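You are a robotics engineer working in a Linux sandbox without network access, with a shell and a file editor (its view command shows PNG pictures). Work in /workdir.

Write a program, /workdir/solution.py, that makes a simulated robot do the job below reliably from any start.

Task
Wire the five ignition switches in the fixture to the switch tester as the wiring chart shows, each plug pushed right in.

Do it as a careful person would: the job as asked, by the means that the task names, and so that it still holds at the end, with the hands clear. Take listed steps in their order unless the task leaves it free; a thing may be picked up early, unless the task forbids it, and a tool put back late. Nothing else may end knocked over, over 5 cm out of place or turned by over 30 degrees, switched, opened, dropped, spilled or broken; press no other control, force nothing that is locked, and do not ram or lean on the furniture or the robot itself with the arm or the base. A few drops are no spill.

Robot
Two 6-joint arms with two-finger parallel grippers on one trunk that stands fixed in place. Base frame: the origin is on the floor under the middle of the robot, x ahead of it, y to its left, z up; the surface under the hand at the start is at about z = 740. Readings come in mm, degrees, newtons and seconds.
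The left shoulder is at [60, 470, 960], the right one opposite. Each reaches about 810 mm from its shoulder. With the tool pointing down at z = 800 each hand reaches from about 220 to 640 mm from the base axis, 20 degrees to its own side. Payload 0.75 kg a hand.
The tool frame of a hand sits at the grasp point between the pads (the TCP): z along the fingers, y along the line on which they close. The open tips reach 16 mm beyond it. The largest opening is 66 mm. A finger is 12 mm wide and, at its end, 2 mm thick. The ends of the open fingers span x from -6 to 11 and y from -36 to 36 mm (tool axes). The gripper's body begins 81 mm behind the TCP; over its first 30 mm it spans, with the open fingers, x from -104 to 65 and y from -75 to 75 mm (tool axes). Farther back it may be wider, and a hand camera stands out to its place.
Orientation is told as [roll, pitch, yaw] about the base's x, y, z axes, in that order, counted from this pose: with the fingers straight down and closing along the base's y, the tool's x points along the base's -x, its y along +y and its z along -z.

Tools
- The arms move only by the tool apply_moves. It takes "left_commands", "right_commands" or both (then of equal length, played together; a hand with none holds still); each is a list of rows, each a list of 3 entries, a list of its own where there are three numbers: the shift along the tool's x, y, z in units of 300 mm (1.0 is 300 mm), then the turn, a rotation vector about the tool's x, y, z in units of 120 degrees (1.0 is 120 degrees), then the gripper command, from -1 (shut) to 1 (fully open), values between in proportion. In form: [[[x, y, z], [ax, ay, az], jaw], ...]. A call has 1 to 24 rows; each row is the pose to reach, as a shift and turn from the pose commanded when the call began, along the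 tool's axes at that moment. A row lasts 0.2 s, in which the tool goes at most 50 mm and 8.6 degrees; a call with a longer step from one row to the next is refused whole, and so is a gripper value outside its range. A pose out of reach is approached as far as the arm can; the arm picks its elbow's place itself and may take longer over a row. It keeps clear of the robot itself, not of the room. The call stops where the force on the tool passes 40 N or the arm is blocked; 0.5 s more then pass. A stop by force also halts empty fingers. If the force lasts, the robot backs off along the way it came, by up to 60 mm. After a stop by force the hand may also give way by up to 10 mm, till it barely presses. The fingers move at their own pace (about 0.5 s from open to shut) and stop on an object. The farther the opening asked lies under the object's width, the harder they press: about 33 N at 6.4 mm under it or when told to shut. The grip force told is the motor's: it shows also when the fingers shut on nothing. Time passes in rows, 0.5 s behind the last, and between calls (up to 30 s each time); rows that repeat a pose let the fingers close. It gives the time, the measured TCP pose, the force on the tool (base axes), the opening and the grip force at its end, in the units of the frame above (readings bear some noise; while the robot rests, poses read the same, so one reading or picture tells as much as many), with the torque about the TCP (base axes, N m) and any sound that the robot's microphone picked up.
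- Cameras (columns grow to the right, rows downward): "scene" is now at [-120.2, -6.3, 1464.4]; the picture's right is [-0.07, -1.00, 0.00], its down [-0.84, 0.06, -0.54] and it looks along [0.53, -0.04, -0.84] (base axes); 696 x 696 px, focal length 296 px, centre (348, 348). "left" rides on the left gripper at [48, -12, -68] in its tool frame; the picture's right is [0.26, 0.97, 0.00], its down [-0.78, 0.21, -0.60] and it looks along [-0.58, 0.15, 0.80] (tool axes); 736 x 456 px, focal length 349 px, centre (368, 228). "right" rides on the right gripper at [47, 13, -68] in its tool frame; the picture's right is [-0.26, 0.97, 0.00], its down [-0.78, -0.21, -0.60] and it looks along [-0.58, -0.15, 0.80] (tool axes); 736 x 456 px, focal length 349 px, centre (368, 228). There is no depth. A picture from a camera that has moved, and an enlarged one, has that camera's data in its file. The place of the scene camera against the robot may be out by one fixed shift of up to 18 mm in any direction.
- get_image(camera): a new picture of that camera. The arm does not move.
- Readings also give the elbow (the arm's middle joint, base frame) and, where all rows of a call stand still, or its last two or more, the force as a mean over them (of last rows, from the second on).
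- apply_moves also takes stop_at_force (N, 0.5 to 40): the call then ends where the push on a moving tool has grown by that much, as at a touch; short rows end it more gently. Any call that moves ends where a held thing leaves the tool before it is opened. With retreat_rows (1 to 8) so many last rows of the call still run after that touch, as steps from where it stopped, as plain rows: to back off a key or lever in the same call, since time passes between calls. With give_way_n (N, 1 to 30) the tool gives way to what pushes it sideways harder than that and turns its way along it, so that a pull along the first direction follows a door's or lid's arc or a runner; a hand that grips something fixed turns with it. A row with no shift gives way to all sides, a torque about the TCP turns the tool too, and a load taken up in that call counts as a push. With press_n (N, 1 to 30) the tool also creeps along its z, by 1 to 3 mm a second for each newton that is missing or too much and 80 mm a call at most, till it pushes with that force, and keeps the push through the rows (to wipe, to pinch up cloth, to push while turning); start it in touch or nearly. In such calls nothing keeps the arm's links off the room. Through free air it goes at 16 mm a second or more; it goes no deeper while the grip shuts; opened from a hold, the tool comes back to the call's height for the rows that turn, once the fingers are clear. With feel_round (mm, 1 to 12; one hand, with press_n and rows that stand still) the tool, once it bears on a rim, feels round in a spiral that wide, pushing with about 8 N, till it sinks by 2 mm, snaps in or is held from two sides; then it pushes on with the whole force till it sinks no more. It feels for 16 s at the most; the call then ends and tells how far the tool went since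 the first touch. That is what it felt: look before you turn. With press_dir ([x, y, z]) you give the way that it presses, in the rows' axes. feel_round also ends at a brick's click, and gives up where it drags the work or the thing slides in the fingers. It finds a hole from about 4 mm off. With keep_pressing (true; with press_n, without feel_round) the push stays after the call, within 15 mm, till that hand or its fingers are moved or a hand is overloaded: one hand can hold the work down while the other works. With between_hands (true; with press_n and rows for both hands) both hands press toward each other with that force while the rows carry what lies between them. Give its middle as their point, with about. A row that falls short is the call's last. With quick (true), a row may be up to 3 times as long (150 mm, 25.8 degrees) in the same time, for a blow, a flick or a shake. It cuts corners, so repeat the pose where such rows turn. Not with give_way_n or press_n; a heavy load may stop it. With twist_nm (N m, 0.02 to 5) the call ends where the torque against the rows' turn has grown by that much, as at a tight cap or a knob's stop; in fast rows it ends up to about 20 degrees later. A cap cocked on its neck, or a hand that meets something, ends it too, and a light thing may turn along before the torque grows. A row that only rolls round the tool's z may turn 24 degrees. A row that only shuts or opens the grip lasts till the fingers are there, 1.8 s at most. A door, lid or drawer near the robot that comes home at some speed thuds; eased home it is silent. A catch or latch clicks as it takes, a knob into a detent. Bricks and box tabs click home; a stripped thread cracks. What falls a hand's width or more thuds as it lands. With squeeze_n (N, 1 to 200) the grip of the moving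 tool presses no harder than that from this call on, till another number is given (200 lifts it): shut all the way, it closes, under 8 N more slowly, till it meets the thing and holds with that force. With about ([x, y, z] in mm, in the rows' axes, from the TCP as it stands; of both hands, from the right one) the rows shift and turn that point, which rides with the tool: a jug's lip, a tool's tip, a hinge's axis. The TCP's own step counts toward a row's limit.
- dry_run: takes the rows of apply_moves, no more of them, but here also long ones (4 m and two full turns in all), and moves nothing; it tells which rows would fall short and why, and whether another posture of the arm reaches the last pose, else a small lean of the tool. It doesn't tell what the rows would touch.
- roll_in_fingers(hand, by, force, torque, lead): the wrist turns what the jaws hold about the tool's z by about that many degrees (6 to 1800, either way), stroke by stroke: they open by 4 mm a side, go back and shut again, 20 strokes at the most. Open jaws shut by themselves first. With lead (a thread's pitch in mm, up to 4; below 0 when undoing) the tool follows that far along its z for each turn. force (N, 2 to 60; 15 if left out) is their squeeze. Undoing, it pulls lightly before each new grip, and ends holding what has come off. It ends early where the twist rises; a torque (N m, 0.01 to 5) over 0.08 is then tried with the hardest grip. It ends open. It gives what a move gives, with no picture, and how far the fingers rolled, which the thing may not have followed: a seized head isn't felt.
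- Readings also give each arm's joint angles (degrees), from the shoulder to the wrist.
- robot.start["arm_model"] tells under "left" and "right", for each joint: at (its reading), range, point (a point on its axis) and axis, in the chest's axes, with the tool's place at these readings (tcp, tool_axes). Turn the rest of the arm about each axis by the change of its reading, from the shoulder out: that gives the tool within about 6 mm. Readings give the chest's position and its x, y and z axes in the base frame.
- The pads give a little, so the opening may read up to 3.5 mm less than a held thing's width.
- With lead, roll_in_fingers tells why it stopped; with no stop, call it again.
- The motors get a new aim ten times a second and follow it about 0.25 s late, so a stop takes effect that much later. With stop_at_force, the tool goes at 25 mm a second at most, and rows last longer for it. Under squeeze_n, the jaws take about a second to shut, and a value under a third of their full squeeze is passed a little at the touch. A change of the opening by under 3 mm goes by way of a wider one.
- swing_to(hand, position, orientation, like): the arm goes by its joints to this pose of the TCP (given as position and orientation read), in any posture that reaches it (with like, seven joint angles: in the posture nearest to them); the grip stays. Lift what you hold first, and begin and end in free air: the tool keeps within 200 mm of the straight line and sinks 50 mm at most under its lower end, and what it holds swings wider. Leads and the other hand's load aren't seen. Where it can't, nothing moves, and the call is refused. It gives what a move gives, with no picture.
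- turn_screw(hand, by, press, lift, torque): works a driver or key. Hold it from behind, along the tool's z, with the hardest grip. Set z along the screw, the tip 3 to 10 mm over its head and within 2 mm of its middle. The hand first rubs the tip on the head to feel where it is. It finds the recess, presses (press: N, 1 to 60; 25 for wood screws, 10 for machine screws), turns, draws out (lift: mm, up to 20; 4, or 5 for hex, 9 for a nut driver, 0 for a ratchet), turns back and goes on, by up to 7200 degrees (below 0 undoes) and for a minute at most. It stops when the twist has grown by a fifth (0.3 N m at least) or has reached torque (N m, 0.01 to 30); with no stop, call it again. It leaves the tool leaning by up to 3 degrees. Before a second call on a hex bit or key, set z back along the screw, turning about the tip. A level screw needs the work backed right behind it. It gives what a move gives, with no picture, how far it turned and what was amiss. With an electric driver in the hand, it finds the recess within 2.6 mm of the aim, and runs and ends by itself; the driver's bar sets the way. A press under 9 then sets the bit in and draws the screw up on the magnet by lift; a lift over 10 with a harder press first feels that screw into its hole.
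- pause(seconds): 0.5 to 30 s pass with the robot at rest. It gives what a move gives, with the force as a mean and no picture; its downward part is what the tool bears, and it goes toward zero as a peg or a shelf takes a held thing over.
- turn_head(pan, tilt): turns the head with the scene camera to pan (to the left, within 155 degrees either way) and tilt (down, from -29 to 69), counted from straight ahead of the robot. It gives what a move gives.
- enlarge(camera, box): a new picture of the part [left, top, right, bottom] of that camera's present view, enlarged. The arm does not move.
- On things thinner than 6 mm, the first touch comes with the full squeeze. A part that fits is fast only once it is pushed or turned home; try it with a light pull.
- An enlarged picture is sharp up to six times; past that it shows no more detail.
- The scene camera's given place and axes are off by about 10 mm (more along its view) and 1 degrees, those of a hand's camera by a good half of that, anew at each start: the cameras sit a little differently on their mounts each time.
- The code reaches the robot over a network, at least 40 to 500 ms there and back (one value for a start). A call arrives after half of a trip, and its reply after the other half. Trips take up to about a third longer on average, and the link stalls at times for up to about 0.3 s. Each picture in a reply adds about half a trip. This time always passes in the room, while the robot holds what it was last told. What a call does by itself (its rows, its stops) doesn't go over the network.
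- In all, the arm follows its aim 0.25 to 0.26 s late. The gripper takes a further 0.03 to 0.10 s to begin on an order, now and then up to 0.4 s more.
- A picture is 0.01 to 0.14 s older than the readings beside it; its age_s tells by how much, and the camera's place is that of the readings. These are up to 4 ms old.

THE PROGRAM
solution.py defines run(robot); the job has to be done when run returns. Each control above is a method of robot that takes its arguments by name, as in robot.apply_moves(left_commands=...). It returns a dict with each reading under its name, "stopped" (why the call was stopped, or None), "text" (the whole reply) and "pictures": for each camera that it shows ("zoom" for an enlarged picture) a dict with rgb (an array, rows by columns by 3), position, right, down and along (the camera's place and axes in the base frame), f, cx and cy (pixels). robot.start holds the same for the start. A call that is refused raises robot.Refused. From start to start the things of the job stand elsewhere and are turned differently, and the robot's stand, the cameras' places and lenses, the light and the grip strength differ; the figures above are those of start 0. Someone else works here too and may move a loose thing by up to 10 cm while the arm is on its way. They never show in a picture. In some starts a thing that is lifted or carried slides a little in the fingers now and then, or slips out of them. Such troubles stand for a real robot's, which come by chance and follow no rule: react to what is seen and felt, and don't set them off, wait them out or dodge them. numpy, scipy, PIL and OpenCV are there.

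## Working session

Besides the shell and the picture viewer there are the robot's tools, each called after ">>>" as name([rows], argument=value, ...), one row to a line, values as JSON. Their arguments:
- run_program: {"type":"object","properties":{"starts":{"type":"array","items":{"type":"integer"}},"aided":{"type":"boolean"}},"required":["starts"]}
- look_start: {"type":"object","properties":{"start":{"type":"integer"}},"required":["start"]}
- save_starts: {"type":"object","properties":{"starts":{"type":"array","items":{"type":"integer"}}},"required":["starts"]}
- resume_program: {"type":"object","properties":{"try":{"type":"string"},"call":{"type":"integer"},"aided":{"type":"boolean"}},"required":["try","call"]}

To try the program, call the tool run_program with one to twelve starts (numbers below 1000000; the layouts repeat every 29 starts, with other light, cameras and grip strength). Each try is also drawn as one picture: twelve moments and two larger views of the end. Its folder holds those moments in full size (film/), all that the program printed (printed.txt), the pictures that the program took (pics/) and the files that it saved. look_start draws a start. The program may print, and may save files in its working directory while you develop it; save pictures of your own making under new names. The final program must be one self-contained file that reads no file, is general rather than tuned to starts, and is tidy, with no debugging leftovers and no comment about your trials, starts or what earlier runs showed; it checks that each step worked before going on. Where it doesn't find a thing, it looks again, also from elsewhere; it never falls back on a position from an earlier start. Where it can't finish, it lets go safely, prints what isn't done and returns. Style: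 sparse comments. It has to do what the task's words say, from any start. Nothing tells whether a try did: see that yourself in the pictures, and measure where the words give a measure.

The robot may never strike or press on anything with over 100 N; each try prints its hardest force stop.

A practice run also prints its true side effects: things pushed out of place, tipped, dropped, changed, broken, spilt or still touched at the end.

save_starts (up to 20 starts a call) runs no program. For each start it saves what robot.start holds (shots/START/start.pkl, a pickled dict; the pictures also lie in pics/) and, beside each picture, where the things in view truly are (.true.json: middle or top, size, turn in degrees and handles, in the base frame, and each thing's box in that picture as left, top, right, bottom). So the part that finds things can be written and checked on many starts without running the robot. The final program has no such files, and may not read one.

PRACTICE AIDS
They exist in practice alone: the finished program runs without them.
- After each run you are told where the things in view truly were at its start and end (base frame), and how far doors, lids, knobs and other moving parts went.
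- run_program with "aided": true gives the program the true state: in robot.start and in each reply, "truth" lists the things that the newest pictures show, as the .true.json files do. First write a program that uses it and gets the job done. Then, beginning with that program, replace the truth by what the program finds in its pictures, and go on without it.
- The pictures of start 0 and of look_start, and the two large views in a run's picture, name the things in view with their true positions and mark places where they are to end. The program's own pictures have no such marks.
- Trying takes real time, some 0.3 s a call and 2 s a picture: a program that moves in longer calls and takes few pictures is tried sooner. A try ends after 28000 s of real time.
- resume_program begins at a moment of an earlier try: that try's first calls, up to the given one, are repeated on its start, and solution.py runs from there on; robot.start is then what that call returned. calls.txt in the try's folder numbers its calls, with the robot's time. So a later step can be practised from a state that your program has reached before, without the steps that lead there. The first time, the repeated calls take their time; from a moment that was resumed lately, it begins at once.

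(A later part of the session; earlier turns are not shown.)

```bash
cd /workdir && cat dev/parts/f_survey.py; cat dev/sum.sh; cat dev/final.py; cat dev/hooks.py
```

```text
# ---------------------------------------------------------------- the workplace

BIAS_SPREAD = np.array([0.8, 0.7, 0.7, 3.5, 3.0, 2.5])
# Back from a face, aside, up, and the hand's yaw and tilt.
VIEWPOINTS = ((125, 0, 125, 0, 32), (110, -40, 115, 35, 15), (115, 70, 85, -25, 42),
              (150, 30, 140, 0, 25), (150, -30, 150, 15, 30), (110, 0, 150, 0, 15))


class Bench:
    """Where the boxes stand and how the scene camera and the arms err, from all that was seen so far."""

    def __init__(self, robot, arms):
        self.robot, self.arms = robot, arms
        self.picture = robot.start["pictures"]["scene"]
        self.tint = bench_tint(self.picture)
        self.correction = np.eye(4)
        self.panels, self.chart, self.leads = [], None, {}
        self.scene_sightings, self.hand_sightings, self.unseen = [], [], []
        self.false_plugs, self.buried_plugs, self.failed_grasps, self.snagged = [], [], [], []

    def look(self, centre, radius):
        whole = View(self.picture, camera_pose(self.picture) @ self.correction, self.tint)
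        size = whole.grey.shape[0]
        half = min(size / 2, radius * whole.scale(np.array(centre, float)))
        middle = np.clip(whole.project(centre), half, size - half)
        box = np.r_[middle - half, middle + half].round().astype(int).tolist()
        picture = self.robot.enlarge(camera="scene", box=box)["pictures"]["zoom"]
        return View(picture, camera_pose(picture) @ self.correction, self.tint)

    def find_panels(self, ahead, radius):
        """Finds the fixture, with its light labels, and the tester, with its dark ones."""
        spots, found = [], {}
        for y in (230, 0, -230):
            view = self.look([ahead, y, SOCKET_Z], radius)
            spots += [spot for spot in view.on_level(find_rings(view), SOCKET_Z)
                      if all(norm(spot - other) > 10 for other in spots)]
        for frame, length in socket_rows(np.array(spots)):
            view, panel = self.look(frame[:3, 3] + 10 * Z, 150), Panel(frame)
            start = shifted(frame, (frame[:3, 3] - view.eye) * (200 / length - 1))
            seen, agree = panel.fit(view, start, start, [30, 30, 30, 1.5, 0.01, 1.5], labels=False)
            if len(agree) > 180:
                panel.learn(view, seen)
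                found[panel.light] = panel, (view, view.camera.copy(), view.project(place(seen, SOCKETS)))
        if len(found) == 2:
            self.panels, self.scene_sightings = zip(found[False], found[True])
            self.adjust()
        return len(found) == 2

    def adjust(self):
        """Fits the scene camera's error, the boxes' places and the joints' biases to all sightings."""
        def apply(x):
            self.correction = pose(x[:3], turn(x[3:6]))
            for panel, part in zip(self.panels, x[6:12].reshape(2, 3)):
                panel.origin = pose([*part[:2], SOCKET_Z], turn(part[2] * Z))
            for arm, bias in zip(self.arms, x[12:].reshape(2, 6)):
                arm.bias = bias.copy()

        def misfit(x):
            apply(x)
            errors = [x[:3] / 14, x[3:6] / 0.8, x[12:] / np.tile(BIAS_SPREAD, 2)]
            for panel, (view, camera, pixels) in zip(self.panels, self.scene_sightings):
                view.camera = camera @ self.correction
                errors.append((view.project(place(panel.origin, SOCKETS)) - pixels).ravel() / 0.7)
            for arm, joints, panel, moved, seen, point, doubt in self.hand_sightings:
                face, frame = arm.forward(joints + arm.bias)[0] @ seen, panel.origin @ moved
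                errors += [(place(face, point) - place(frame, point)) / 1.5,
                           np.degrees(face[:3, 1] - frame[:3, 1]) / doubt]
            return np.concatenate(errors)

        start = np.concatenate([self.correction[:3, 3], angles(self.correction[:3, :3])]
                               + [[*panel.origin[:2, 3], heading(panel.origin)] for panel in self.panels]
                               + [arm.bias for arm in self.arms])
        apply(least_squares(misfit, start, method="lm").x)

    def sight(self, arm, panel, view, reach, learn=True):
        """Finds a face in a hand's view and corrects that arm by it. Returns the face in the tool frame."""
        prior = inv(arm.tool) @ panel.frame
        spread = [30, 30, 30, 4, 0.05, 4] if learn else [1.5, 4, 4, 0.2, 0.05, 0.1]
        fits = [panel.fit(view, start, prior, spread, place(inv(prior), np.zeros(3)))
                for start in (panel.search(view, prior, reach), prior)]
        seen, agree = max(fits, key=lambda fit: len(fit[1]))
        if reach > 25: note('  inspect', len(agree), panel.in_sight(view, seen), place(inv(prior), seen[:3, 3]))
        # A search wide enough to take one socket for the next needs several of them in view.
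        if len(agree) < max(220 if reach > 25 else 50, 0.55 * panel.in_sight(view, seen)):
            return None
        point = agree.mean(0)
        if learn:
            doubt = 0.3 + 15 / (agree[:, 1].std() + 1)
            self.hand_sightings.append((arm, arm.joints, panel, panel.moved, seen, point, doubt))
            self.adjust()
        arm.locate(place(seen, point), place(panel.frame, point))
        return seen

    def inspect(self, panel):
        """Looks at a face from several sides, which shows afresh how the joints of its arm err."""
        arm, found = self.arm_for(panel), 0
        self.hand_sightings = [sighting for sighting in self.hand_sightings if sighting[0] is not arm]
        self.adjust()
        for back, aside, height, yaw, tilt in VIEWPOINTS:
            goal = panel.frame @ pose([-back, aside * arm.sign, height], tool_rotation(yaw * arm.sign, tilt))
            if found < 3 and arm.room_to_spare(goal) > 3:
                arm.move(goal, opening=OPEN)
                found += self.sight(arm, panel, arm.look(), 60) is not None
        arm.offset = np.zeros(3)
        arm.park()
        if not found:
            raise Trouble(f"the {arm.side} camera did not find the sockets")

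    def survey(self):
        if not any(self.find_panels(*region) for region in ((500, 175), (560, 190), (440, 190), (520, 240))):
            raise Trouble("the fixture and the tester were not found")
        middle = np.mean([panel.frame[:3, 3] for panel in self.panels], 0)
        for aside, radius in ((0, 270), (0, 380), (120, 280), (-120, 280), (0, 320)):
            self.chart = self.chart or read_chart(self.look(middle + [190, aside, 150], radius), *self.panels)
        if not self.chart:
            raise Trouble("the chart could not be read")
        for panel in self.panels:
            self.inspect(panel)

    def arm_for(self, panel):
        return self.arms[int(panel.frame[1, 3] < np.mean([other.frame[1, 3] for other in self.panels]))]

    def check_sockets(self):
        """Sees which plugs are in their sockets, and how deep. Tells whether both boxes were found."""
        for side, panel in enumerate(self.panels):
            view = self.look(panel.frame[:3, 3], 150)
            if not panel.follow(view, 0):
                panel.follow(self.look(panel.frame[:3, 3], 260), 120)
                view = self.look(panel.frame[:3, 3], 150)
                if not panel.follow(view, 0):
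                    return False
            depths = {sockets[side]: panel.plug_depth(view, sockets[side], colour)
                      for colour, sockets in self.chart.items()}
            panel.taken = {index: short for index, short in depths.items() if short is not None}
        return True

    def open_ends(self, colour):
        """The sides on which a lead is not plugged in yet."""
        return [side for side, panel in enumerate(self.panels) if self.chart[colour][side] not in panel.taken]

    def wired_ends(self, colour):
        return [panel.seat(index)[:3, 3] for panel, index in zip(self.panels, self.chart[colour]) if index in panel.taken]

    def in_the_open(self, tool, up):
        """A pose above the given one, over the free strip between the robot and the boxes."""
        nearest = min(self.panels, key=lambda panel: norm((panel.frame - tool)[:3, 3]))
        return shifted(tool, [np.clip(tool[0, 3], 300, nearest.frame[0, 3] - 60) - tool[0, 3], 0, up])

    def views_of_bench(self):
        """Yields sets of views of the bench: first from the head, then closer, then from the hands."""
        yield [self.look([380, y, TABLE], 330) for y in (250, -250)]
        yield [self.look([380, y, TABLE], 220) for y in (380, 0, -380)]
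        views = []
        for arm in self.arms:
            arm.offset = np.zeros(3)
            for y in (340, 130):
                arm.move(pose([310, y * arm.sign, 950], tool_rotation(0, -22)), opening=OPEN)
                views.append(arm.look())
                views[-1].camera, views[-1].gap = arm.tool @ arm.mount, None
            arm.park()
        yield views

    def candidates(self, views):
        """Maps the leads on the bench. Returns what looks like a lying plug, as (score, colour, pose)."""
        bare, behind = np.ones(CELLS.shape[:2], bool), np.zeros(CELLS.shape[:2])
        for panel, other in itertools.permutations(self.panels):
            local = place(inv(panel.frame), CELLS)
            bare &= (local[..., 0] < -2) | (np.abs(local[..., 1]) > 138 + 0.5 * local[..., 0])
            behind += ramp(local[..., 0], 25, 70) * (norm(local, axis=2) < norm(CELLS - other.frame[:3, 3], axis=2))
        maps = {colour: [sample(view.likeness(colour), view.project(CELLS)) * view.sees(CELLS) * bare for view in views]
                for colour in COLOURS}
        self.leads = {colour: np.max(maps[colour], 0) for colour in COLOURS}
        parts, _ = ndimage.label(ndimage.maximum_filter(np.max(list(self.leads.values()), 0) > 0.4, 15))
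        lengths = [0] + [max(side.stop - side.start for side in box) for box in ndimage.find_objects(parts)]
        without_cable = (CELL * np.array(lengths) < 130)[parts]
        doubt = 0.15 * without_cable + 0.35 * behind + ~bare
        found = []
        for colour in filter(self.open_ends, COLOURS):
            for view, like in zip(views, maps[colour]):
                for score, plug in plugs_on_bench(view, colour, like):
                    misled = sum(name == colour and norm((plug - other)[:3, 3]) < 20 for name, other in self.false_plugs)
                    found.append((score - on_map(doubt, plug[None, :3, 3])[0] - 0.12 * misled, colour, plug))
        return found

    def likeliest(self, candidates, colour, least):
        """The poses of a lead's lying plugs, as far as they score high enough."""
        ends, plugs = self.wired_ends(colour), []
        for score, name, plug in sorted(candidates, key=lambda candidate: -candidate[0]):
            if name == colour and score > least and len(ends) < 2 and all(25 < norm(plug[:3, 3] - end) < 620 for end in ends):
                ends.append(plug[:3, 3])
                plugs.append(plug)
                if score < 0.85: note(f'  weak {colour} {score:.2f}', plug[:3, 3])
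        return plugs

    def find_plugs(self):
        """For each colour, the poses of its lying plugs. Looks again, and from elsewhere, while any is missing."""
        candidates = []
        for views in self.views_of_bench():
            candidates += self.candidates(views)
            plugs = {colour: self.likeliest(candidates, colour, 0.7) for colour in COLOURS}
            if all(len(plugs[colour]) == len(self.open_ends(colour)) for colour in COLOURS):
                return plugs
            note('  missing', {colour: len(self.open_ends(colour)) - len(plugs[colour]) for colour in COLOURS})
        return {colour: self.likeliest(candidates, colour, 0.5) for colour in COLOURS}

    def clutter(self, colour):
        """A map over CELLS of all leads but one."""
        return np.max([like for other, like in self.leads.items() if other != colour], 0)


def on_map(values, points):
    cells = (points[..., :2] - CELLS[0, 0, :2]) / CELL
    return ndimage.map_coordinates(values, [cells[..., 0], cells[..., 1]], order=1)


#!/bin/sh
# usage: sum.sh RUN   -> short digest of each start
for d in /workdir/runs/$1_*; do
  echo "== $(basename $d): picks $(grep -c ' grasp ' $d/log.txt) aims $(grep -c ' enter ' $d/log.txt) snaps $(grep -c ' more ' $d/log.txt)"
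  grep -E "missing|because|PRESS|BURIED|TROUBLE|END|NOTH|!!|Error|File|put down|DRAG|done" $d/log.txt | cut -c1-${2:-130} | head -${3:-25}
  grep depth $d/log.txt | tail -10 | sed -E 's/.*depth ([a-z]{1})[a-z]* [0-9.]+ [0-9]+ \[ *([-0-9.]+) .*\[ *[-0-9.]+ +([-0-9.]+) +([-0-9.]+) *\]/\1 \2 (\3,\4)/' | tr '\n' ' '; echo
done
"""main.py -> final.txt without debug lines; reports unused names."""
import re,ast,sys
out=[l for l in open('/workdir/dev/main.py') if not (re.match(r'\s*(if .*: )?note\(',l) or '#DEBUG' in l)]
s=re.sub(r'\n{4,}','\n\n\n',''.join(out)).rstrip('\n')+'\n'
t=ast.parse(s); open('/workdir/dev/final_solution.py','w').write(s)
loads={n.id for n in ast.walk(t) if isinstance(n,ast.Name) and isinstance(n.ctx,ast.Load)}|{n.attr for n in ast.walk(t) if isinstance(n,ast.Attribute) and isinstance(n.ctx,ast.Load)}
import builtins
stores={n.id for n in ast.walk(t) if isinstance(n,ast.Name) and isinstance(n.ctx,ast.Store)}|{n.name for n in ast.walk(t) if isinstance(n,(ast.FunctionDef,ast.ClassDef))}|{a.arg for n in ast.walk(t) if isinstance(n,ast.arguments) for a in n.args+[x for x in (n.vararg,n.kwarg) if x]}|{(a.asname or a.name) for n in ast.walk(t) if isinstance(n,(ast.Import,ast.ImportFrom)) for a in n.names}|{n.name for n in ast.walk(t) if isinstance(n,ast.ExceptHandler) and n.name}
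attrs={n.attr for n in ast.walk(t) if isinstance(n,ast.Attribute) and isinstance(n.ctx,ast.Store)}
print('undefined',{n.id for n in ast.walk(t) if isinstance(n,ast.Name) and isinstance(n.ctx,ast.Load)}-stores-set(dir(builtins)))
print('unused',(stores|attrs)-loads-{'_','run','__init__'})
for f in ast.walk(t):
    if isinstance(f,ast.FunctionDef):
        st={n.id for n in ast.walk(f) if isinstance(n,ast.Name) and isinstance(n.ctx,ast.Store)}|{a.arg for a in f.args.args}; ld={n.id for n in ast.walk(f) if isinstance(n,ast.Name) and isinstance(n.ctx,ast.Load)}
        if st-ld-{'_','self'}: print(' in',f.name,st-ld-{'_','self'})
print(len(s.splitlines()),'lines; long:',[i+1 for i,l in enumerate(s.splitlines()) if len(l)>120])
import sys,pickle,time,numpy as np
import main as M
LOG=[]; N=[2]; T=[0.]
def slim(v):
    if isinstance(v,M.View): return dict(view=v.tag,camera=v.camera.copy(),tint=v.tint,gap=v.gap,held=v.held,f=v.f,c=v.centre)
    if isinstance(v,M.Panel): return dict(panel={k:(x.copy() if isinstance(x,(set,dict)) else x) for k,x in v.__dict__.items() if k!='labels'})
    if callable(v) or (isinstance(v,np.ndarray) and v.size>5000): return None
    return v
def wrap(owner,name):
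    f=getattr(owner,name)
    def g(*a,**k):
        args=[slim(x) for x in a]; r=f(*a,**k); LOG.append((name,args,{n:slim(x) for n,x in k.items()},r,T[0])); return r
    setattr(owner,name,g)
oi=M.View.__init__
def init(self,picture,*a,**k): oi(self,picture,*a,**k); self.tag=picture.get('tag')
M.View.__init__=init
for n in ('fit_plug','plugs_on_bench','read_chart','find_rings','find_fingers'): wrap(M,n)
wrap(M.Panel,'fit')
op=M.Arm.play
def play(self,aims,*a,**k):
    try: op(self,aims,*a,**k)
    finally: LOG.append(('play',[self.side],{},dict(aim=np.array(aims[-1]),joints=self.joints.copy(),force=self.force,tool=self.tool,gap=self.gap,J=self.forward(self.joints)[1]),T[0]))
M.Arm.play=play
class Spy:
    def __init__(s,r): s.r=r; s.start=r.start; s.Refused=r.Refused; s.n=0; s.last=r.start
    def __getattr__(s,name):
        f=getattr(s.r,name)
        def g(**k):
            r=f(**k); s.n+=1; s.last=r; T[0]=r.get('time',T[0])
            for p in r.get('pictures',{}).values(): N[0]+=1; p['tag']=N[0]
            LOG.append(('call',name,k,{a:b for a,b in r.items() if a!='pictures'},s.n))
            if 'time' in r:
                extra=[l for l in r['text'].split('\n') if not any(l.startswith(x) for x in ('time','left_','right_','chest','head')) and 'joints allow' not in l and 'stops so far' not in l and 'heard: snap'!=l]
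                if extra or r['stopped']: print('   !! call',s.n,'t',r['time'],r['stopped'],extra)
            return r
        return g
def save():
    pickle.dump(LOG,open('log.pkl','wb'))
np.set_printoptions(precision=1,suppress=True,linewidth=200)

def note(*a): print(f'[{N[0]}]',*a)
M.note=note
```

```bash
cd /workdir && grep -vE " dry |depth|face|  aim|push|more|enter|sight" runs/028_start2051/log.txt | cut -c1-170 | head -110
```

```text
[2] fingers [np.float64(1.0)] [ 43.8 -15.3 -65.8]
[2] fingers [np.float64(0.97)] [ 42.1   8.5 -51. ]
[9]   inspect 505 623 [13.5 -1.3  9. ]
[10]   inspect 531 572 [ 0.2  2.  -0.4]
[11]   inspect 580 597 [ 0.2 -1.   0.7]
[12]   inspect 571 747 [ 2.7 27.4  9.9]
[13]   inspect 583 677 [ 1.5 -4.4  0.8]
[14]   inspect 717 735 [-0.4  0.2 -0.9]
[18] yellow 1 [ 389.  -350.2  746.4] -88
[19]   lying 0.96 64 [-1.1  0.2 -0.3] [ 3.4 -0.5  0.7]
[20]   lying 1.00 62 [-0.4  1.9  1.3] [-2.4  1.1 -0.1]
[20]   grasp 0.0 28 0 0 0 0 1 0 err [-1.1  0.6  0.2] [1.2 1.3 2.8]
[20]   down 15.3 err [-0.2  0.5 -0. ] [-0.4  2.4  8.2]
[21]   lifted cover 0.00 tail 1.00
[22]   held 51 [ 1.8 -0.  -0. ] [ 0.3 -0.8  0.8] gap 12.1
[24]   held 52 [1.6 0.  0.2] [ 0.5 -1.   0.2] gap 12.0
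[26]   held 52 [ 1.7 -0.   0.1] [ 0.5 -1.6 -0.1] gap 12.0
[31] yellow 0 [368.4 224.2 746.4] 60
[32]   lying 0.99 69 [ 1.8  2.4 -1.9] [-2.  -0.2  0.1]
[33]   lying 1.00 55 [-0.6 -0.9  0.6] [-0.3 -3.  -0.7]
[33]   grasp 0.0 34 0 0 0 0 1 0 err [-0.9 -0.2 -0.6] [-2.6  2.   2.1]
[33]   down 14.5 err [ 0.2 -0.7  2.6] [-7.5  5.9 12. ]
[34]   lifted cover 0.00 tail 1.00
[35]   held 46 [-0.6 -0.  -0.2] [-0.4  4.5  0.5] gap 12.0
[37]   held 49 [-1.1 -0.2  0.2] [-0.2  3.3  0.3] gap 12.0
[42] red 1 [ 505.6 -412.5  746.4] -88
[43]   lying 0.98 78 [-1.1 -0.5 -0.8] [-0.5 -0.3  4.4]
[44]   lying 1.00 75 [-0.8  1.   0.9] [-0.2  0.1  0.1]
[44]   grasp 6.1 12 0 18 -6 12 1 0 err [-1.1 -1.8 -1.1] [-5.5 -2.   3.3]
[44]   down 21.9 err [-1.6  1.5  1.2] [-10.4   0.2  13.6]
[45]   lifted cover 0.00 tail 1.00
[46]   held 50 [ 3.4  0.  -0.2] [-0.2 -7.4  0.6] gap 11.9
[48]   held 52 [ 3.5  0.1 -0.2] [ 0.3 -7.3  0.4] gap 11.8
[53] red 0 [428.  174.  746.4] 56
[54]   lying 0.91 57 [-0.9 -1.8  1.1] [-0.6  2.2  1.1]
[54]   BURIED 0.20168067226890757
[55]   lying 0.98 51 [-0.8 -0.9  1.2] [ 0.2 -0.6 -0.5]
[55]   grasp 12.5 5 0 -42 0 12 1 True err [-7.7 -0.1 -0.1] [ 1.1 -6.9 -4. ]
[55]   down 27.6 err [-6.6 -1.5  1.6] [-5.1 -3.  12. ]
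   !! call 142 t 343.0 stopped in row 4 (left hand): the held thing left the tool; the commanded pose is now the measured one ['stopped in row 4 (left hand): the held thi
[55]   because the left arm was stopped: stopped in row 4 (left hand): the held thing left the tool; the commanded pose is now the measured one
[55] TROUBLE the left arm was stopped: stopped in row 4 (left hand): the held thing left the tool; the commanded pose is now the measured one
[59]   FLIP red [447.5 156.  746.4]
[59]   weak red 0.78 [447.5 156.  746.4]
[59] red 0 [447.5 156.  746.4] 20
[60]   lying 0.88 57 [0.9 0.1 1.8] [2.2 4.9 6.5]
[60]   BURIED 0.05042016806722689
[61]   lying 0.98 66 [-0.9  0.5  2.4] [-4.5 -9.3  4.4]
[61]   grasp 31.0 1 0 -30 12 -12 1 True err [-1.4  0.6 -1.9] [-4.3  3.9  4.2]
[61]   down 22.9 err [ 0.7 -0.2 -3. ] [-4.4  3.8  4.7]
[62]   lifted cover 0.63 tail 1.00
[62]   because another lead lies over the red plug
[62] TROUBLE another lead lies over the red plug
[64] PRESS [('yellow', 0)]
[67]   held 52 [-1.1 -0.2  2.4] [-0.7 -0.7  0.9] gap 11.9
[71] red 0 [416.8 148.1 746.4] 16
[72]   lying 1.00 80 [-0.2  1.5 -1. ] [-0.6 -0.3 -3.3]
[73]   lying 1.00 82 [-0.5 -0.8  0.8] [0.3 0.2 0.4]
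[73]   grasp 12.9 6 0 42 12 -6 1 True err [ 0.2  1.8 -1.9] [-4.8  6.4  3. ]
[73]   down 26.6 err [0.6 1.  1. ] [-7.4  9.6  9.3]
[74]   lifted cover 0.55 tail 1.00
[74]   because another lead lies over the red plug
[74] TROUBLE another lead lies over the red plug
[78] red 0 [362.8 144.8 746.4] 40
[79]   lying 0.91 52 [  8.3   9.1 -10. ] [ 1.8 -2.8 -1. ]
[80]   lying 1.00 58 [-5.9 -6.8 10.2] [-3.  -1.   1.5]
[80]   grasp 0.0 39 0 0 0 0 1 True err [-0.3 -0.6 -0.1] [ 2.8 -7.2 -5. ]
[80]   down 14.8 err [0.6 0.  0.8] [-3.3  0.4 11.1]
[81]   lifted cover 0.29 tail 1.00
[81]   because another lead lies over the red plug
[81] TROUBLE another lead lies over the red plug
[85] blue 0 [446.  308.2 746.4] 88
[86]   lying 1.00 60 [ 0.6 -0.2  1.3] [-1.   2.1  1.7]
[87]   lying 1.00 58 [-0.1  0.3  0.1] [ 3.  -0.5  0.4]
[87]   grasp 4.1 13 0 -6 -6 -12 1 0 err [-1.2  1.1 -1.3] [-3.1  2.   2.1]
[87]   down 18.7 err [-1.1  0.8 -0. ] [-11.4   3.7  13.9]
[88]   lifted cover 0.00 tail 1.00
[89]   held 45 [ 3.   0.1 -0.3] [ 0.4 -8.7 -0.2] gap 12.0
[91]   held 48 [ 2.8  0.1 -0.1] [-0.  -9.3  0.4] gap 12.0
[96]   FLIP blue [415.6  82.9 746.4]
[96] blue 1 [ 427.2 -245.2  746.4] -108
[97]   lying 0.98 80 [ 0.3 -0.6 -0.7] [-0.1 -0.5  2.2]
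[98]   lying 1.00 74 [-0.7  0.3  0.5] [ 0.2 -0.1 -0. ]
[98]   grasp 4.9 10 0 18 0 12 1 0 err [ 0.8  0.7 -1.1] [-4.6 -3.1  3.7]
[98]   down 21.6 err [1.2 0.7 0.7] [-10.3  -6.1  11.9]
[99]   lifted cover 0.00 tail 1.00
[100]   held 46 [ 0.5 -0.1 -0.6] [0.8 0.1 0.6] gap 11.8
[102]   held 46 [ 0.6 -0.2 -0.6] [ 0.6  0.4 -0.4] gap 11.8
[107] white 0 [281.8 268.5 746.4] 84
[108]   lying 0.92 69 [-1.1 -3.1  2.1] [-1.2 -0.   2.2]
[109]   lying 0.99 70 [ 0.4  0.3 -0.5] [ 0.6  0.  -0.1]
[109]   grasp 0.0 38 0 0 0 0 1 0 err [ 0.5 -0.5 -0.1] [ 0.5 -2.2  2.7]
[109]   down 14.8 err [ 2.1  0.  -0.8] [-1.   3.2  6.6]
[110]   lifted cover 0.00 tail 1.00
[111]   held 34 [ 0.8  0.  -0.3] [-0.4 -0.9 -0.5] gap 12.2
[113]   held 48 [-0.1 -0.1  0.1] [-0.2  0.4  0.3] gap 12.2
[115]   held 51 [-0.2 -0.1  0.1] [-0.2  0.4 -0. ] gap 12.2
[120] white 1 [ 282.1 -264.4  746.4] -76
[121]   lying 0.93 69 [-1.2  3.3  0.7] [ 1.9 -2.   0.7]
[122]   lying 0.95 66 [-0.2 -0.4 -0.1] [-0.2  1.9 -0.5]
[122]   grasp 0.5 38 0 -6 0 0 1 0 err [ 1.7 -0.4  0.8] [-0.5  1.4  3.4]
[122]   down 17.1 err [ 1.5 -0.4 -0.1] [-2.  -5.3  9.4]
[123]   lifted cover 0.00 tail 1.00
[124]   held 42 [ 1.8  0.1 -0.4] [ 0.6 -2.2  0.2] gap 12.1
[126]   held 51 [0.5 0.  0.4] [ 0.6 -0.1 -0.9] gap 12.1
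[131] green 1 [ 329.8 -349.1  746.4] -72
[132]   lying 0.98 62 [-1.   2.4  0.6] [1.1 1.4 1. ]
[133]   lying 1.00 58 [-0.5 -0.3 -0.3] [-1.  -0.3 -0.2]
[133]   grasp 0.0 40 0 0 0 0 1 0 err [ 1.3 -0.9 -1. ] [-0.6  0.7  2.2]
[133]   down 13.8 err [ 1.3 -1.   0.6] [-6.6 -6.1 12.6]
```

```bash
cd /workdir && ls runs | tail -30; cat dev/ov.py
```

```text
019_start40
019_start43
019_start57
020_start59
021_start124
021_start153
021_start32
021_start39
021_start50
021_start66
021_start79
021_start95
023_start108
023_start182
023_start211
023_start58
023_start61
023_start69
023_start86
023_start90
028_start2001
028_start2014
028_start2018
028_start2020
028_start2048
028_start2051
028_start2065
028_start2074
028_start2075
028_start58
from show import *
run=sys.argv[1]; D,L,pics=load(run)
n=lambda i:int(pics[i].split('/')[-1].split('_')[0])
ims=[]
for a in sys.argv[4:]:
    i=int(a.rstrip('r')); o=[] if a.endswith('r') else overlays(run,n(i),n(i))
    if not o:
        im=cv2.imread(pics[i]); o=[np.ascontiguousarray(im[::-1,::-1]) if im.shape[0]==456 else im]
    cv2.putText(o[0],f'[{i}]',(4,44),0,0.7,(0,255,255),2); ims+=o
sheet(ims,'/workdir/view/a.png',int(sys.argv[2]),int(sys.argv[3]))
```

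```bash
cd /workdir/dev && python3 ov.py 028_start2051 2 800 17r 41r 52r 54r && grep -E "^\[[0-9]+\] (red|yellow|green|blue|white) [01] " ../runs/028_start2051/log.txt
```

```text
[18] yellow 1 [ 389.  -350.2  746.4] -88
[31] yellow 0 [368.4 224.2 746.4] 60
[42] red 1 [ 505.6 -412.5  746.4] -88
[53] red 0 [428.  174.  746.4] 56
[59] red 0 [447.5 156.  746.4] 20
[71] red 0 [416.8 148.1 746.4] 16
[78] red 0 [362.8 144.8 746.4] 40
[85] blue 0 [446.  308.2 746.4] 88
[96] blue 1 [ 427.2 -245.2  746.4] -108
[107] white 0 [281.8 268.5 746.4] 84
[120] white 1 [ 282.1 -264.4  746.4] -76
[131] green 1 [ 329.8 -349.1  746.4] -72
[142] green 0 [257.4 177.  746.4] 84
[158] red 0 [328.6 133.9 746.4] 52
```

View /workdir/view/a.png

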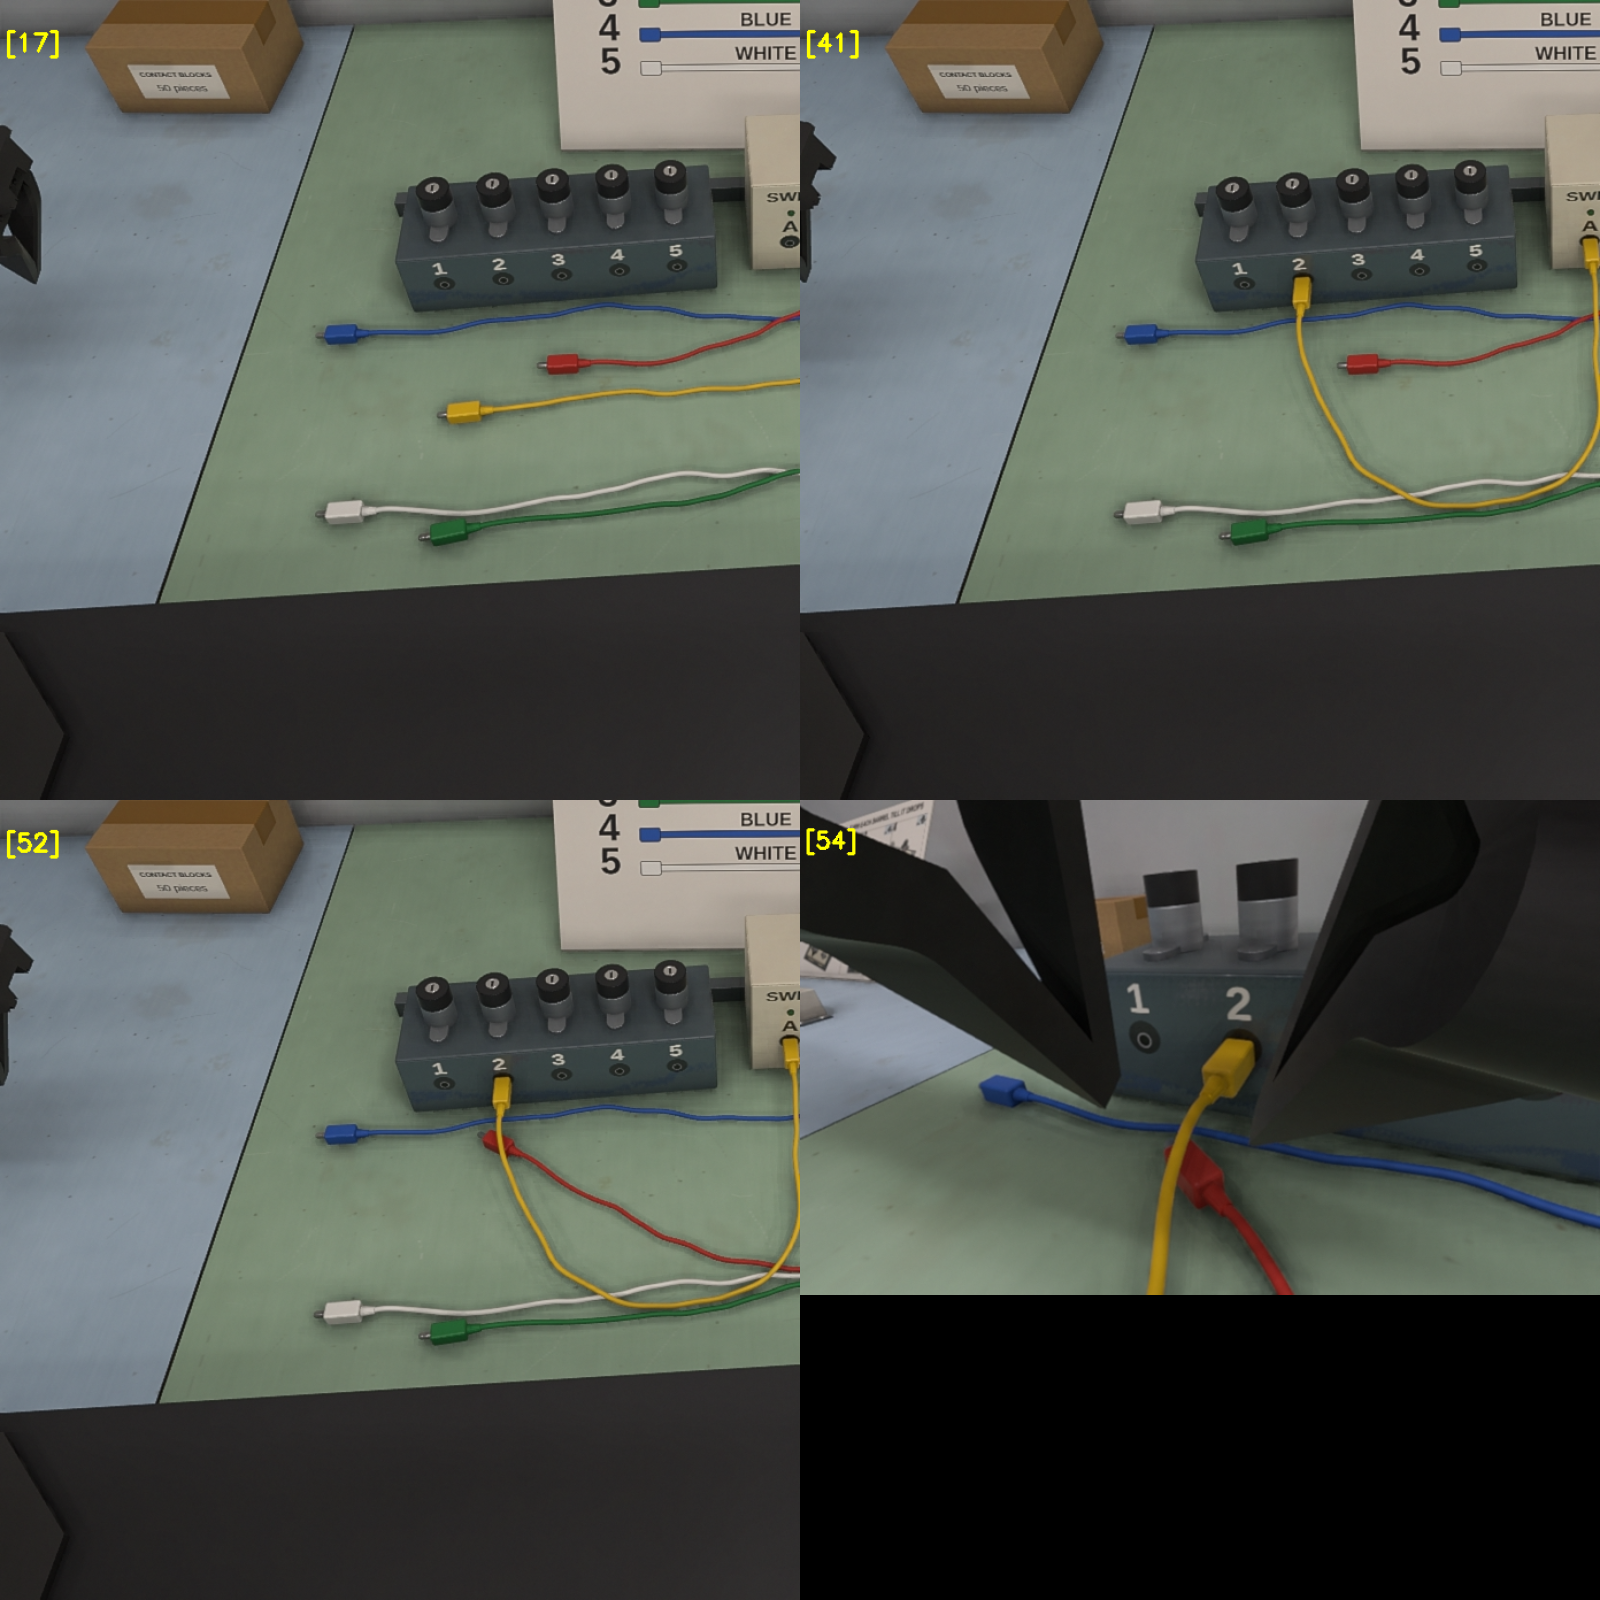

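```bash
cd /workdir && for d in runs/02[1-8]_*; do [ -f $d/log.txt ] || continue; n=$(grep -cE "BURIED|lies over" $d/log.txt); [ $n -gt 0 ] && { echo "== $d"; grep -E "BURIED|because|grasp .* True|lifted cover 0\.[1-9]" $d/log.txt | cut -c1-90; }; done
```

```text
== runs/021_start124
[74]   BURIED 0.16806722689075632
[75]   BURIED 0.15966386554621848
[75]   grasp 15.8 15 0 18 0 18 1 True err [-2.3 -4.6  2.2] [ 3.2  9.6 -4.3]
[77]   because the blue plug lies badly in the fingers
[89]   because another lead lies over the blue plug
[95]   grasp 2.9 34 0 18 0 0 1 True err [ 0.2 -1.  -0.5] [ 3.7  8.9 -4.5]
[97]   because the blue plug lies badly in the fingers
[103]   grasp 5.2 35 0 -18 0 6 1 True err [ 1.8  0.8 -1.6] [ 5.3 11.7 -4.6]
[169]   because the white plug has to be picked up anew
== runs/021_start50
[54]   because another lead lies over the red plug
[59]   BURIED 0.5882352941176471
[60]   BURIED 0.5714285714285714
[60]   grasp 13.1 4 0 -30 6 12 1 True err [-0.8 -0.6  1.5] [ 3.6 -5.4 -3.6]
[61]   because another lead lies over the red plug
[67]   BURIED 0.3445378151260504
[67]   grasp 2.9 8 0 0 0 0 1 True err [ 0.2  0.7 -1.5] [-4.8  5.3  2.1]
[68]   because another lead lies over the red plug
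[74]   grasp 0.8 36 0 0 0 6 1 True err [-0.3 -1.6  1.6] [ 2.3 -7.1 -4.1]
== runs/021_start66
[99]   BURIED 0.23529411764705882
[100]   BURIED 0.40336134453781514
[100]   grasp 1.2 15 0 0 0 6 1 True err [-3.6  2.2  5.6] [ 7.2 10.5  0. ]
[100]   because the fingers missed the blue plug
[113]   BURIED 0.29411764705882354
[114]   BURIED 0.3697478991596639
[114]   grasp 1.8 21 0 12 0 0 1 True err [-4.5 -1.2  1.9] [ 4.4  9.6 -2.2]
[114]   because the fingers missed the blue plug
[123]   BURIED 0.13445378151260504
[123]   grasp 0.8 15 0 -6 0 0 1 True err [-0.  1.  0.] [ 6.4 10.  -4.1]
[125]   because the blue plug lies badly in the fingers
[151]   because the yellow plug is not where it was
[174]   because the yellow plug is not where it was
[186]   because the yellow plug is not where it was
== runs/023_start108
[54]   BURIED 0.25210084033613445
[55]   grasp 20.9 3 0 -42 0 18 1 True err [-10.8   0.6  -1.7] [ 1.6 -9.4 -4. ]
[55]   because the left arm was stopped: stopped in row 4 (left hand): the held thing left
[61]   grasp 29.5 -2 0 12 6 0 1 True err [-19.1   4.3  -4.1] [ -2.8 -10.   -2. ]
[63]   because the red plug was not seen in the fingers
== runs/028_start2051
[54]   BURIED 0.20168067226890757
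[55]   grasp 12.5 5 0 -42 0 12 1 True err [-7.7 -0.1 -0.1] [ 1.1 -6.9 -4. ]
[55]   because the left arm was stopped: stopped in row 4 (left hand): the held thing left
[60]   BURIED 0.05042016806722689
[61]   grasp 31.0 1 0 -30 12 -12 1 True err [-1.4  0.6 -1.9] [-4.3  3.9  4.2]
[62]   lifted cover 0.63 tail 1.00
[62]   because another lead lies over the red plug
[73]   grasp 12.9 6 0 42 12 -6 1 True err [ 0.2  1.8 -1.9] [-4.8  6.4  3. ]
[74]   lifted cover 0.55 tail 1.00
[74]   because another lead lies over the red plug
[80]   grasp 0.0 39 0 0 0 0 1 True err [-0.3 -0.6 -0.1] [ 2.8 -7.2 -5. ]
[81]   lifted cover 0.29 tail 1.00
[81]   because another lead lies over the red plug
[160]   grasp 1.0 40 0 6 0 0 1 True err [ 0.1 -1.1  1.4] [ 3.7 -7.9 -3.9]
```

```bash
cd /workdir/dev && cat show.py | head -50; cat ed.py; ls *.py | tr '\n' ' '; grep -l "free_stretches" *.py
```

```text
import sys,pickle,glob,cv2,numpy as np
import main as M
from main import *
def load(run):
    D=sorted(glob.glob(f'/workdir/runs/{run}*'))[0]; L=pickle.load(open(D+'/log.pkl','rb')); pics=sorted(glob.glob(D+'/pics/*.png')); return D,L,pics
def mkview(d,pics):
    rgb=cv2.imread(pics[d['view']])[...,::-1]; v=View(dict(rgb=rgb,f=d['f'],cx=d['c'][0],cy=d['c'][1]),d['camera'],d['tint'],d['gap']); v.name=pics[d['view']].split('/')[-1][:-4]; return v
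def mkpanel(d):
    p=Panel(d['panel'].get('frame')); p.__dict__.update({k:v for k,v in d['panel'].items() if k!='frame'}); return p
def canvas(v,gamma=0.8): return np.ascontiguousarray((255*(v.rgb[...,::-1]/255)**gamma).astype(np.uint8))
def dots(im,v,P,col,r=0):
    for u in v.project(P).reshape(-1,2):
        if np.all(np.abs(u)<5000): cv2.circle(im,(int(u[0]),int(u[1])),r,col,-1)
def drawplug(im,v,fr,col=(255,0,255),r=1):
    P=plug_outline(place(inv(fr),v.eye),1.0)[0]; dots(im,v,place(fr,P),col,r); dots(im,v,place(fr,[[23,0,0]]),(0,255,255),r+1)
def fin(im,v,txt=''):
    if v.gap is not None or im.shape[0]==456: im=np.ascontiguousarray(im[::-1,::-1])
    cv2.putText(im,v.name+' '+txt,(4,18),0,0.6,(255,0,255),2); return im
def sheet(ims,out,cols=3,w=600):
    ims=[cv2.resize(i,(w,int(i.shape[0]*w/i.shape[1])),interpolation=cv2.INTER_AREA) for i in ims]
    rows=[]
    for k in range(0,len(ims),cols):
        r=ims[k:k+cols]; H=max(i.shape[0] for i in r); row=np.zeros((H,cols*w,3),np.uint8)
        for j,i in enumerate(r): row[:i.shape[0],j*w:(j+1)*w]=i
        rows.append(row)
    cv2.imwrite(out,np.vstack(rows))
def overlays(run,lo=0,hi=9999,kinds=('fit_plug','fit','plugs_on_bench')):
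    D,L,pics=load(run); ims={}
    for name,a,k,r,t in L:
        if name not in kinds: continue
        d=a[1] if name=='fit' else a[0]
        if d['view'] is None or not lo<=int(pics[d['view']].split('/')[-1].split('_')[0])<=hi: continue
        if d['view'] not in ims: v=mkview(d,pics); ims[d['view']]=[canvas(v),v,'']
        e=ims[d['view']]; im,v=e[:2]
        if name=='fit_plug': drawplug(im,v,r[0]); e[2]+=f' P{r[1]:.0f}'
        if name=='fit': dots(im,v,place(r[0],r[1]),(0,0,255)); e[2]+=f' S{len(r[1])}'
        if name=='plugs_on_bench':
            for sc,fr in r:
                u=v.project(place(fr,[[0,0,0],[35,0,0]])).astype(int); cv2.arrowedLine(im,tuple(u[0]),tuple(u[1]),(255,0,255),1); cv2.putText(im,f'{a[1][0]}{sc:.2f}',tuple(u[0]+[-10,-12]),0,0.5,(0,0,0),1)
    return [fin(*e) for e in ims.values()]
def truth(start):
    import json
    T=json.load(open(f'/workdir/shots/{start%29}/pics/000_scene.true.json'))['things']
    out={}
    for x in T:
        if x['name'] in ('switch fixture','switch tester'):
            h=(x['yaw']+180)%180-90; R=turn(h*Z); out[x['name'].split()[1]]=pose(np.r_[x['centre'][:2],780]-45*R[:,0],R)
    out['plugs']={c:[np.array(x['centre']) for x in T if x['name']==c+' plug'] for c in COLOURS}
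    return out
def reading(r,side): return pose(r[side+'_position'],Rotation.from_euler('xyz',r[side+'_orientation'],degrees=True).as_matrix()@DOWN)
def sub(p, old, new, count=1):
    p='/workdir/dev/parts/'+p; s=open(p).read(); assert s.count(old)>=1, (p, old); open(p,'w').write(s.replace(old,new,count))
def between(p, a, b, new):
    p='/workdir/dev/parts/'+p; s=open(p).read(); i=s.index(a); j=s.index(b,i) if b else len(s); open(p,'w').write(s[:i]+new+s[j:])
b1.py b2.py cam.py ed.py f1.py final.py final_solution.py g0.py g1.py h1.py h2.py h3.py h4.py h5.py h6.py h7.py h8.py hk1.py hk10.py hk11.py hk2.py hk3.py hk4.py hk5.py hk6.py hk7.py hk8.py hk9.py hooks.py k1.py k2.py k3.py k4.py k5.py kin.py main.py main_old.py mont.py ov.py p1.py s1.py s2.py s3.py s4.py show.py solution_018.py t1.py t2.py t3.py t4.py t5.py t6.py t7.py w1.py w2.py wrapper.py main.py
```

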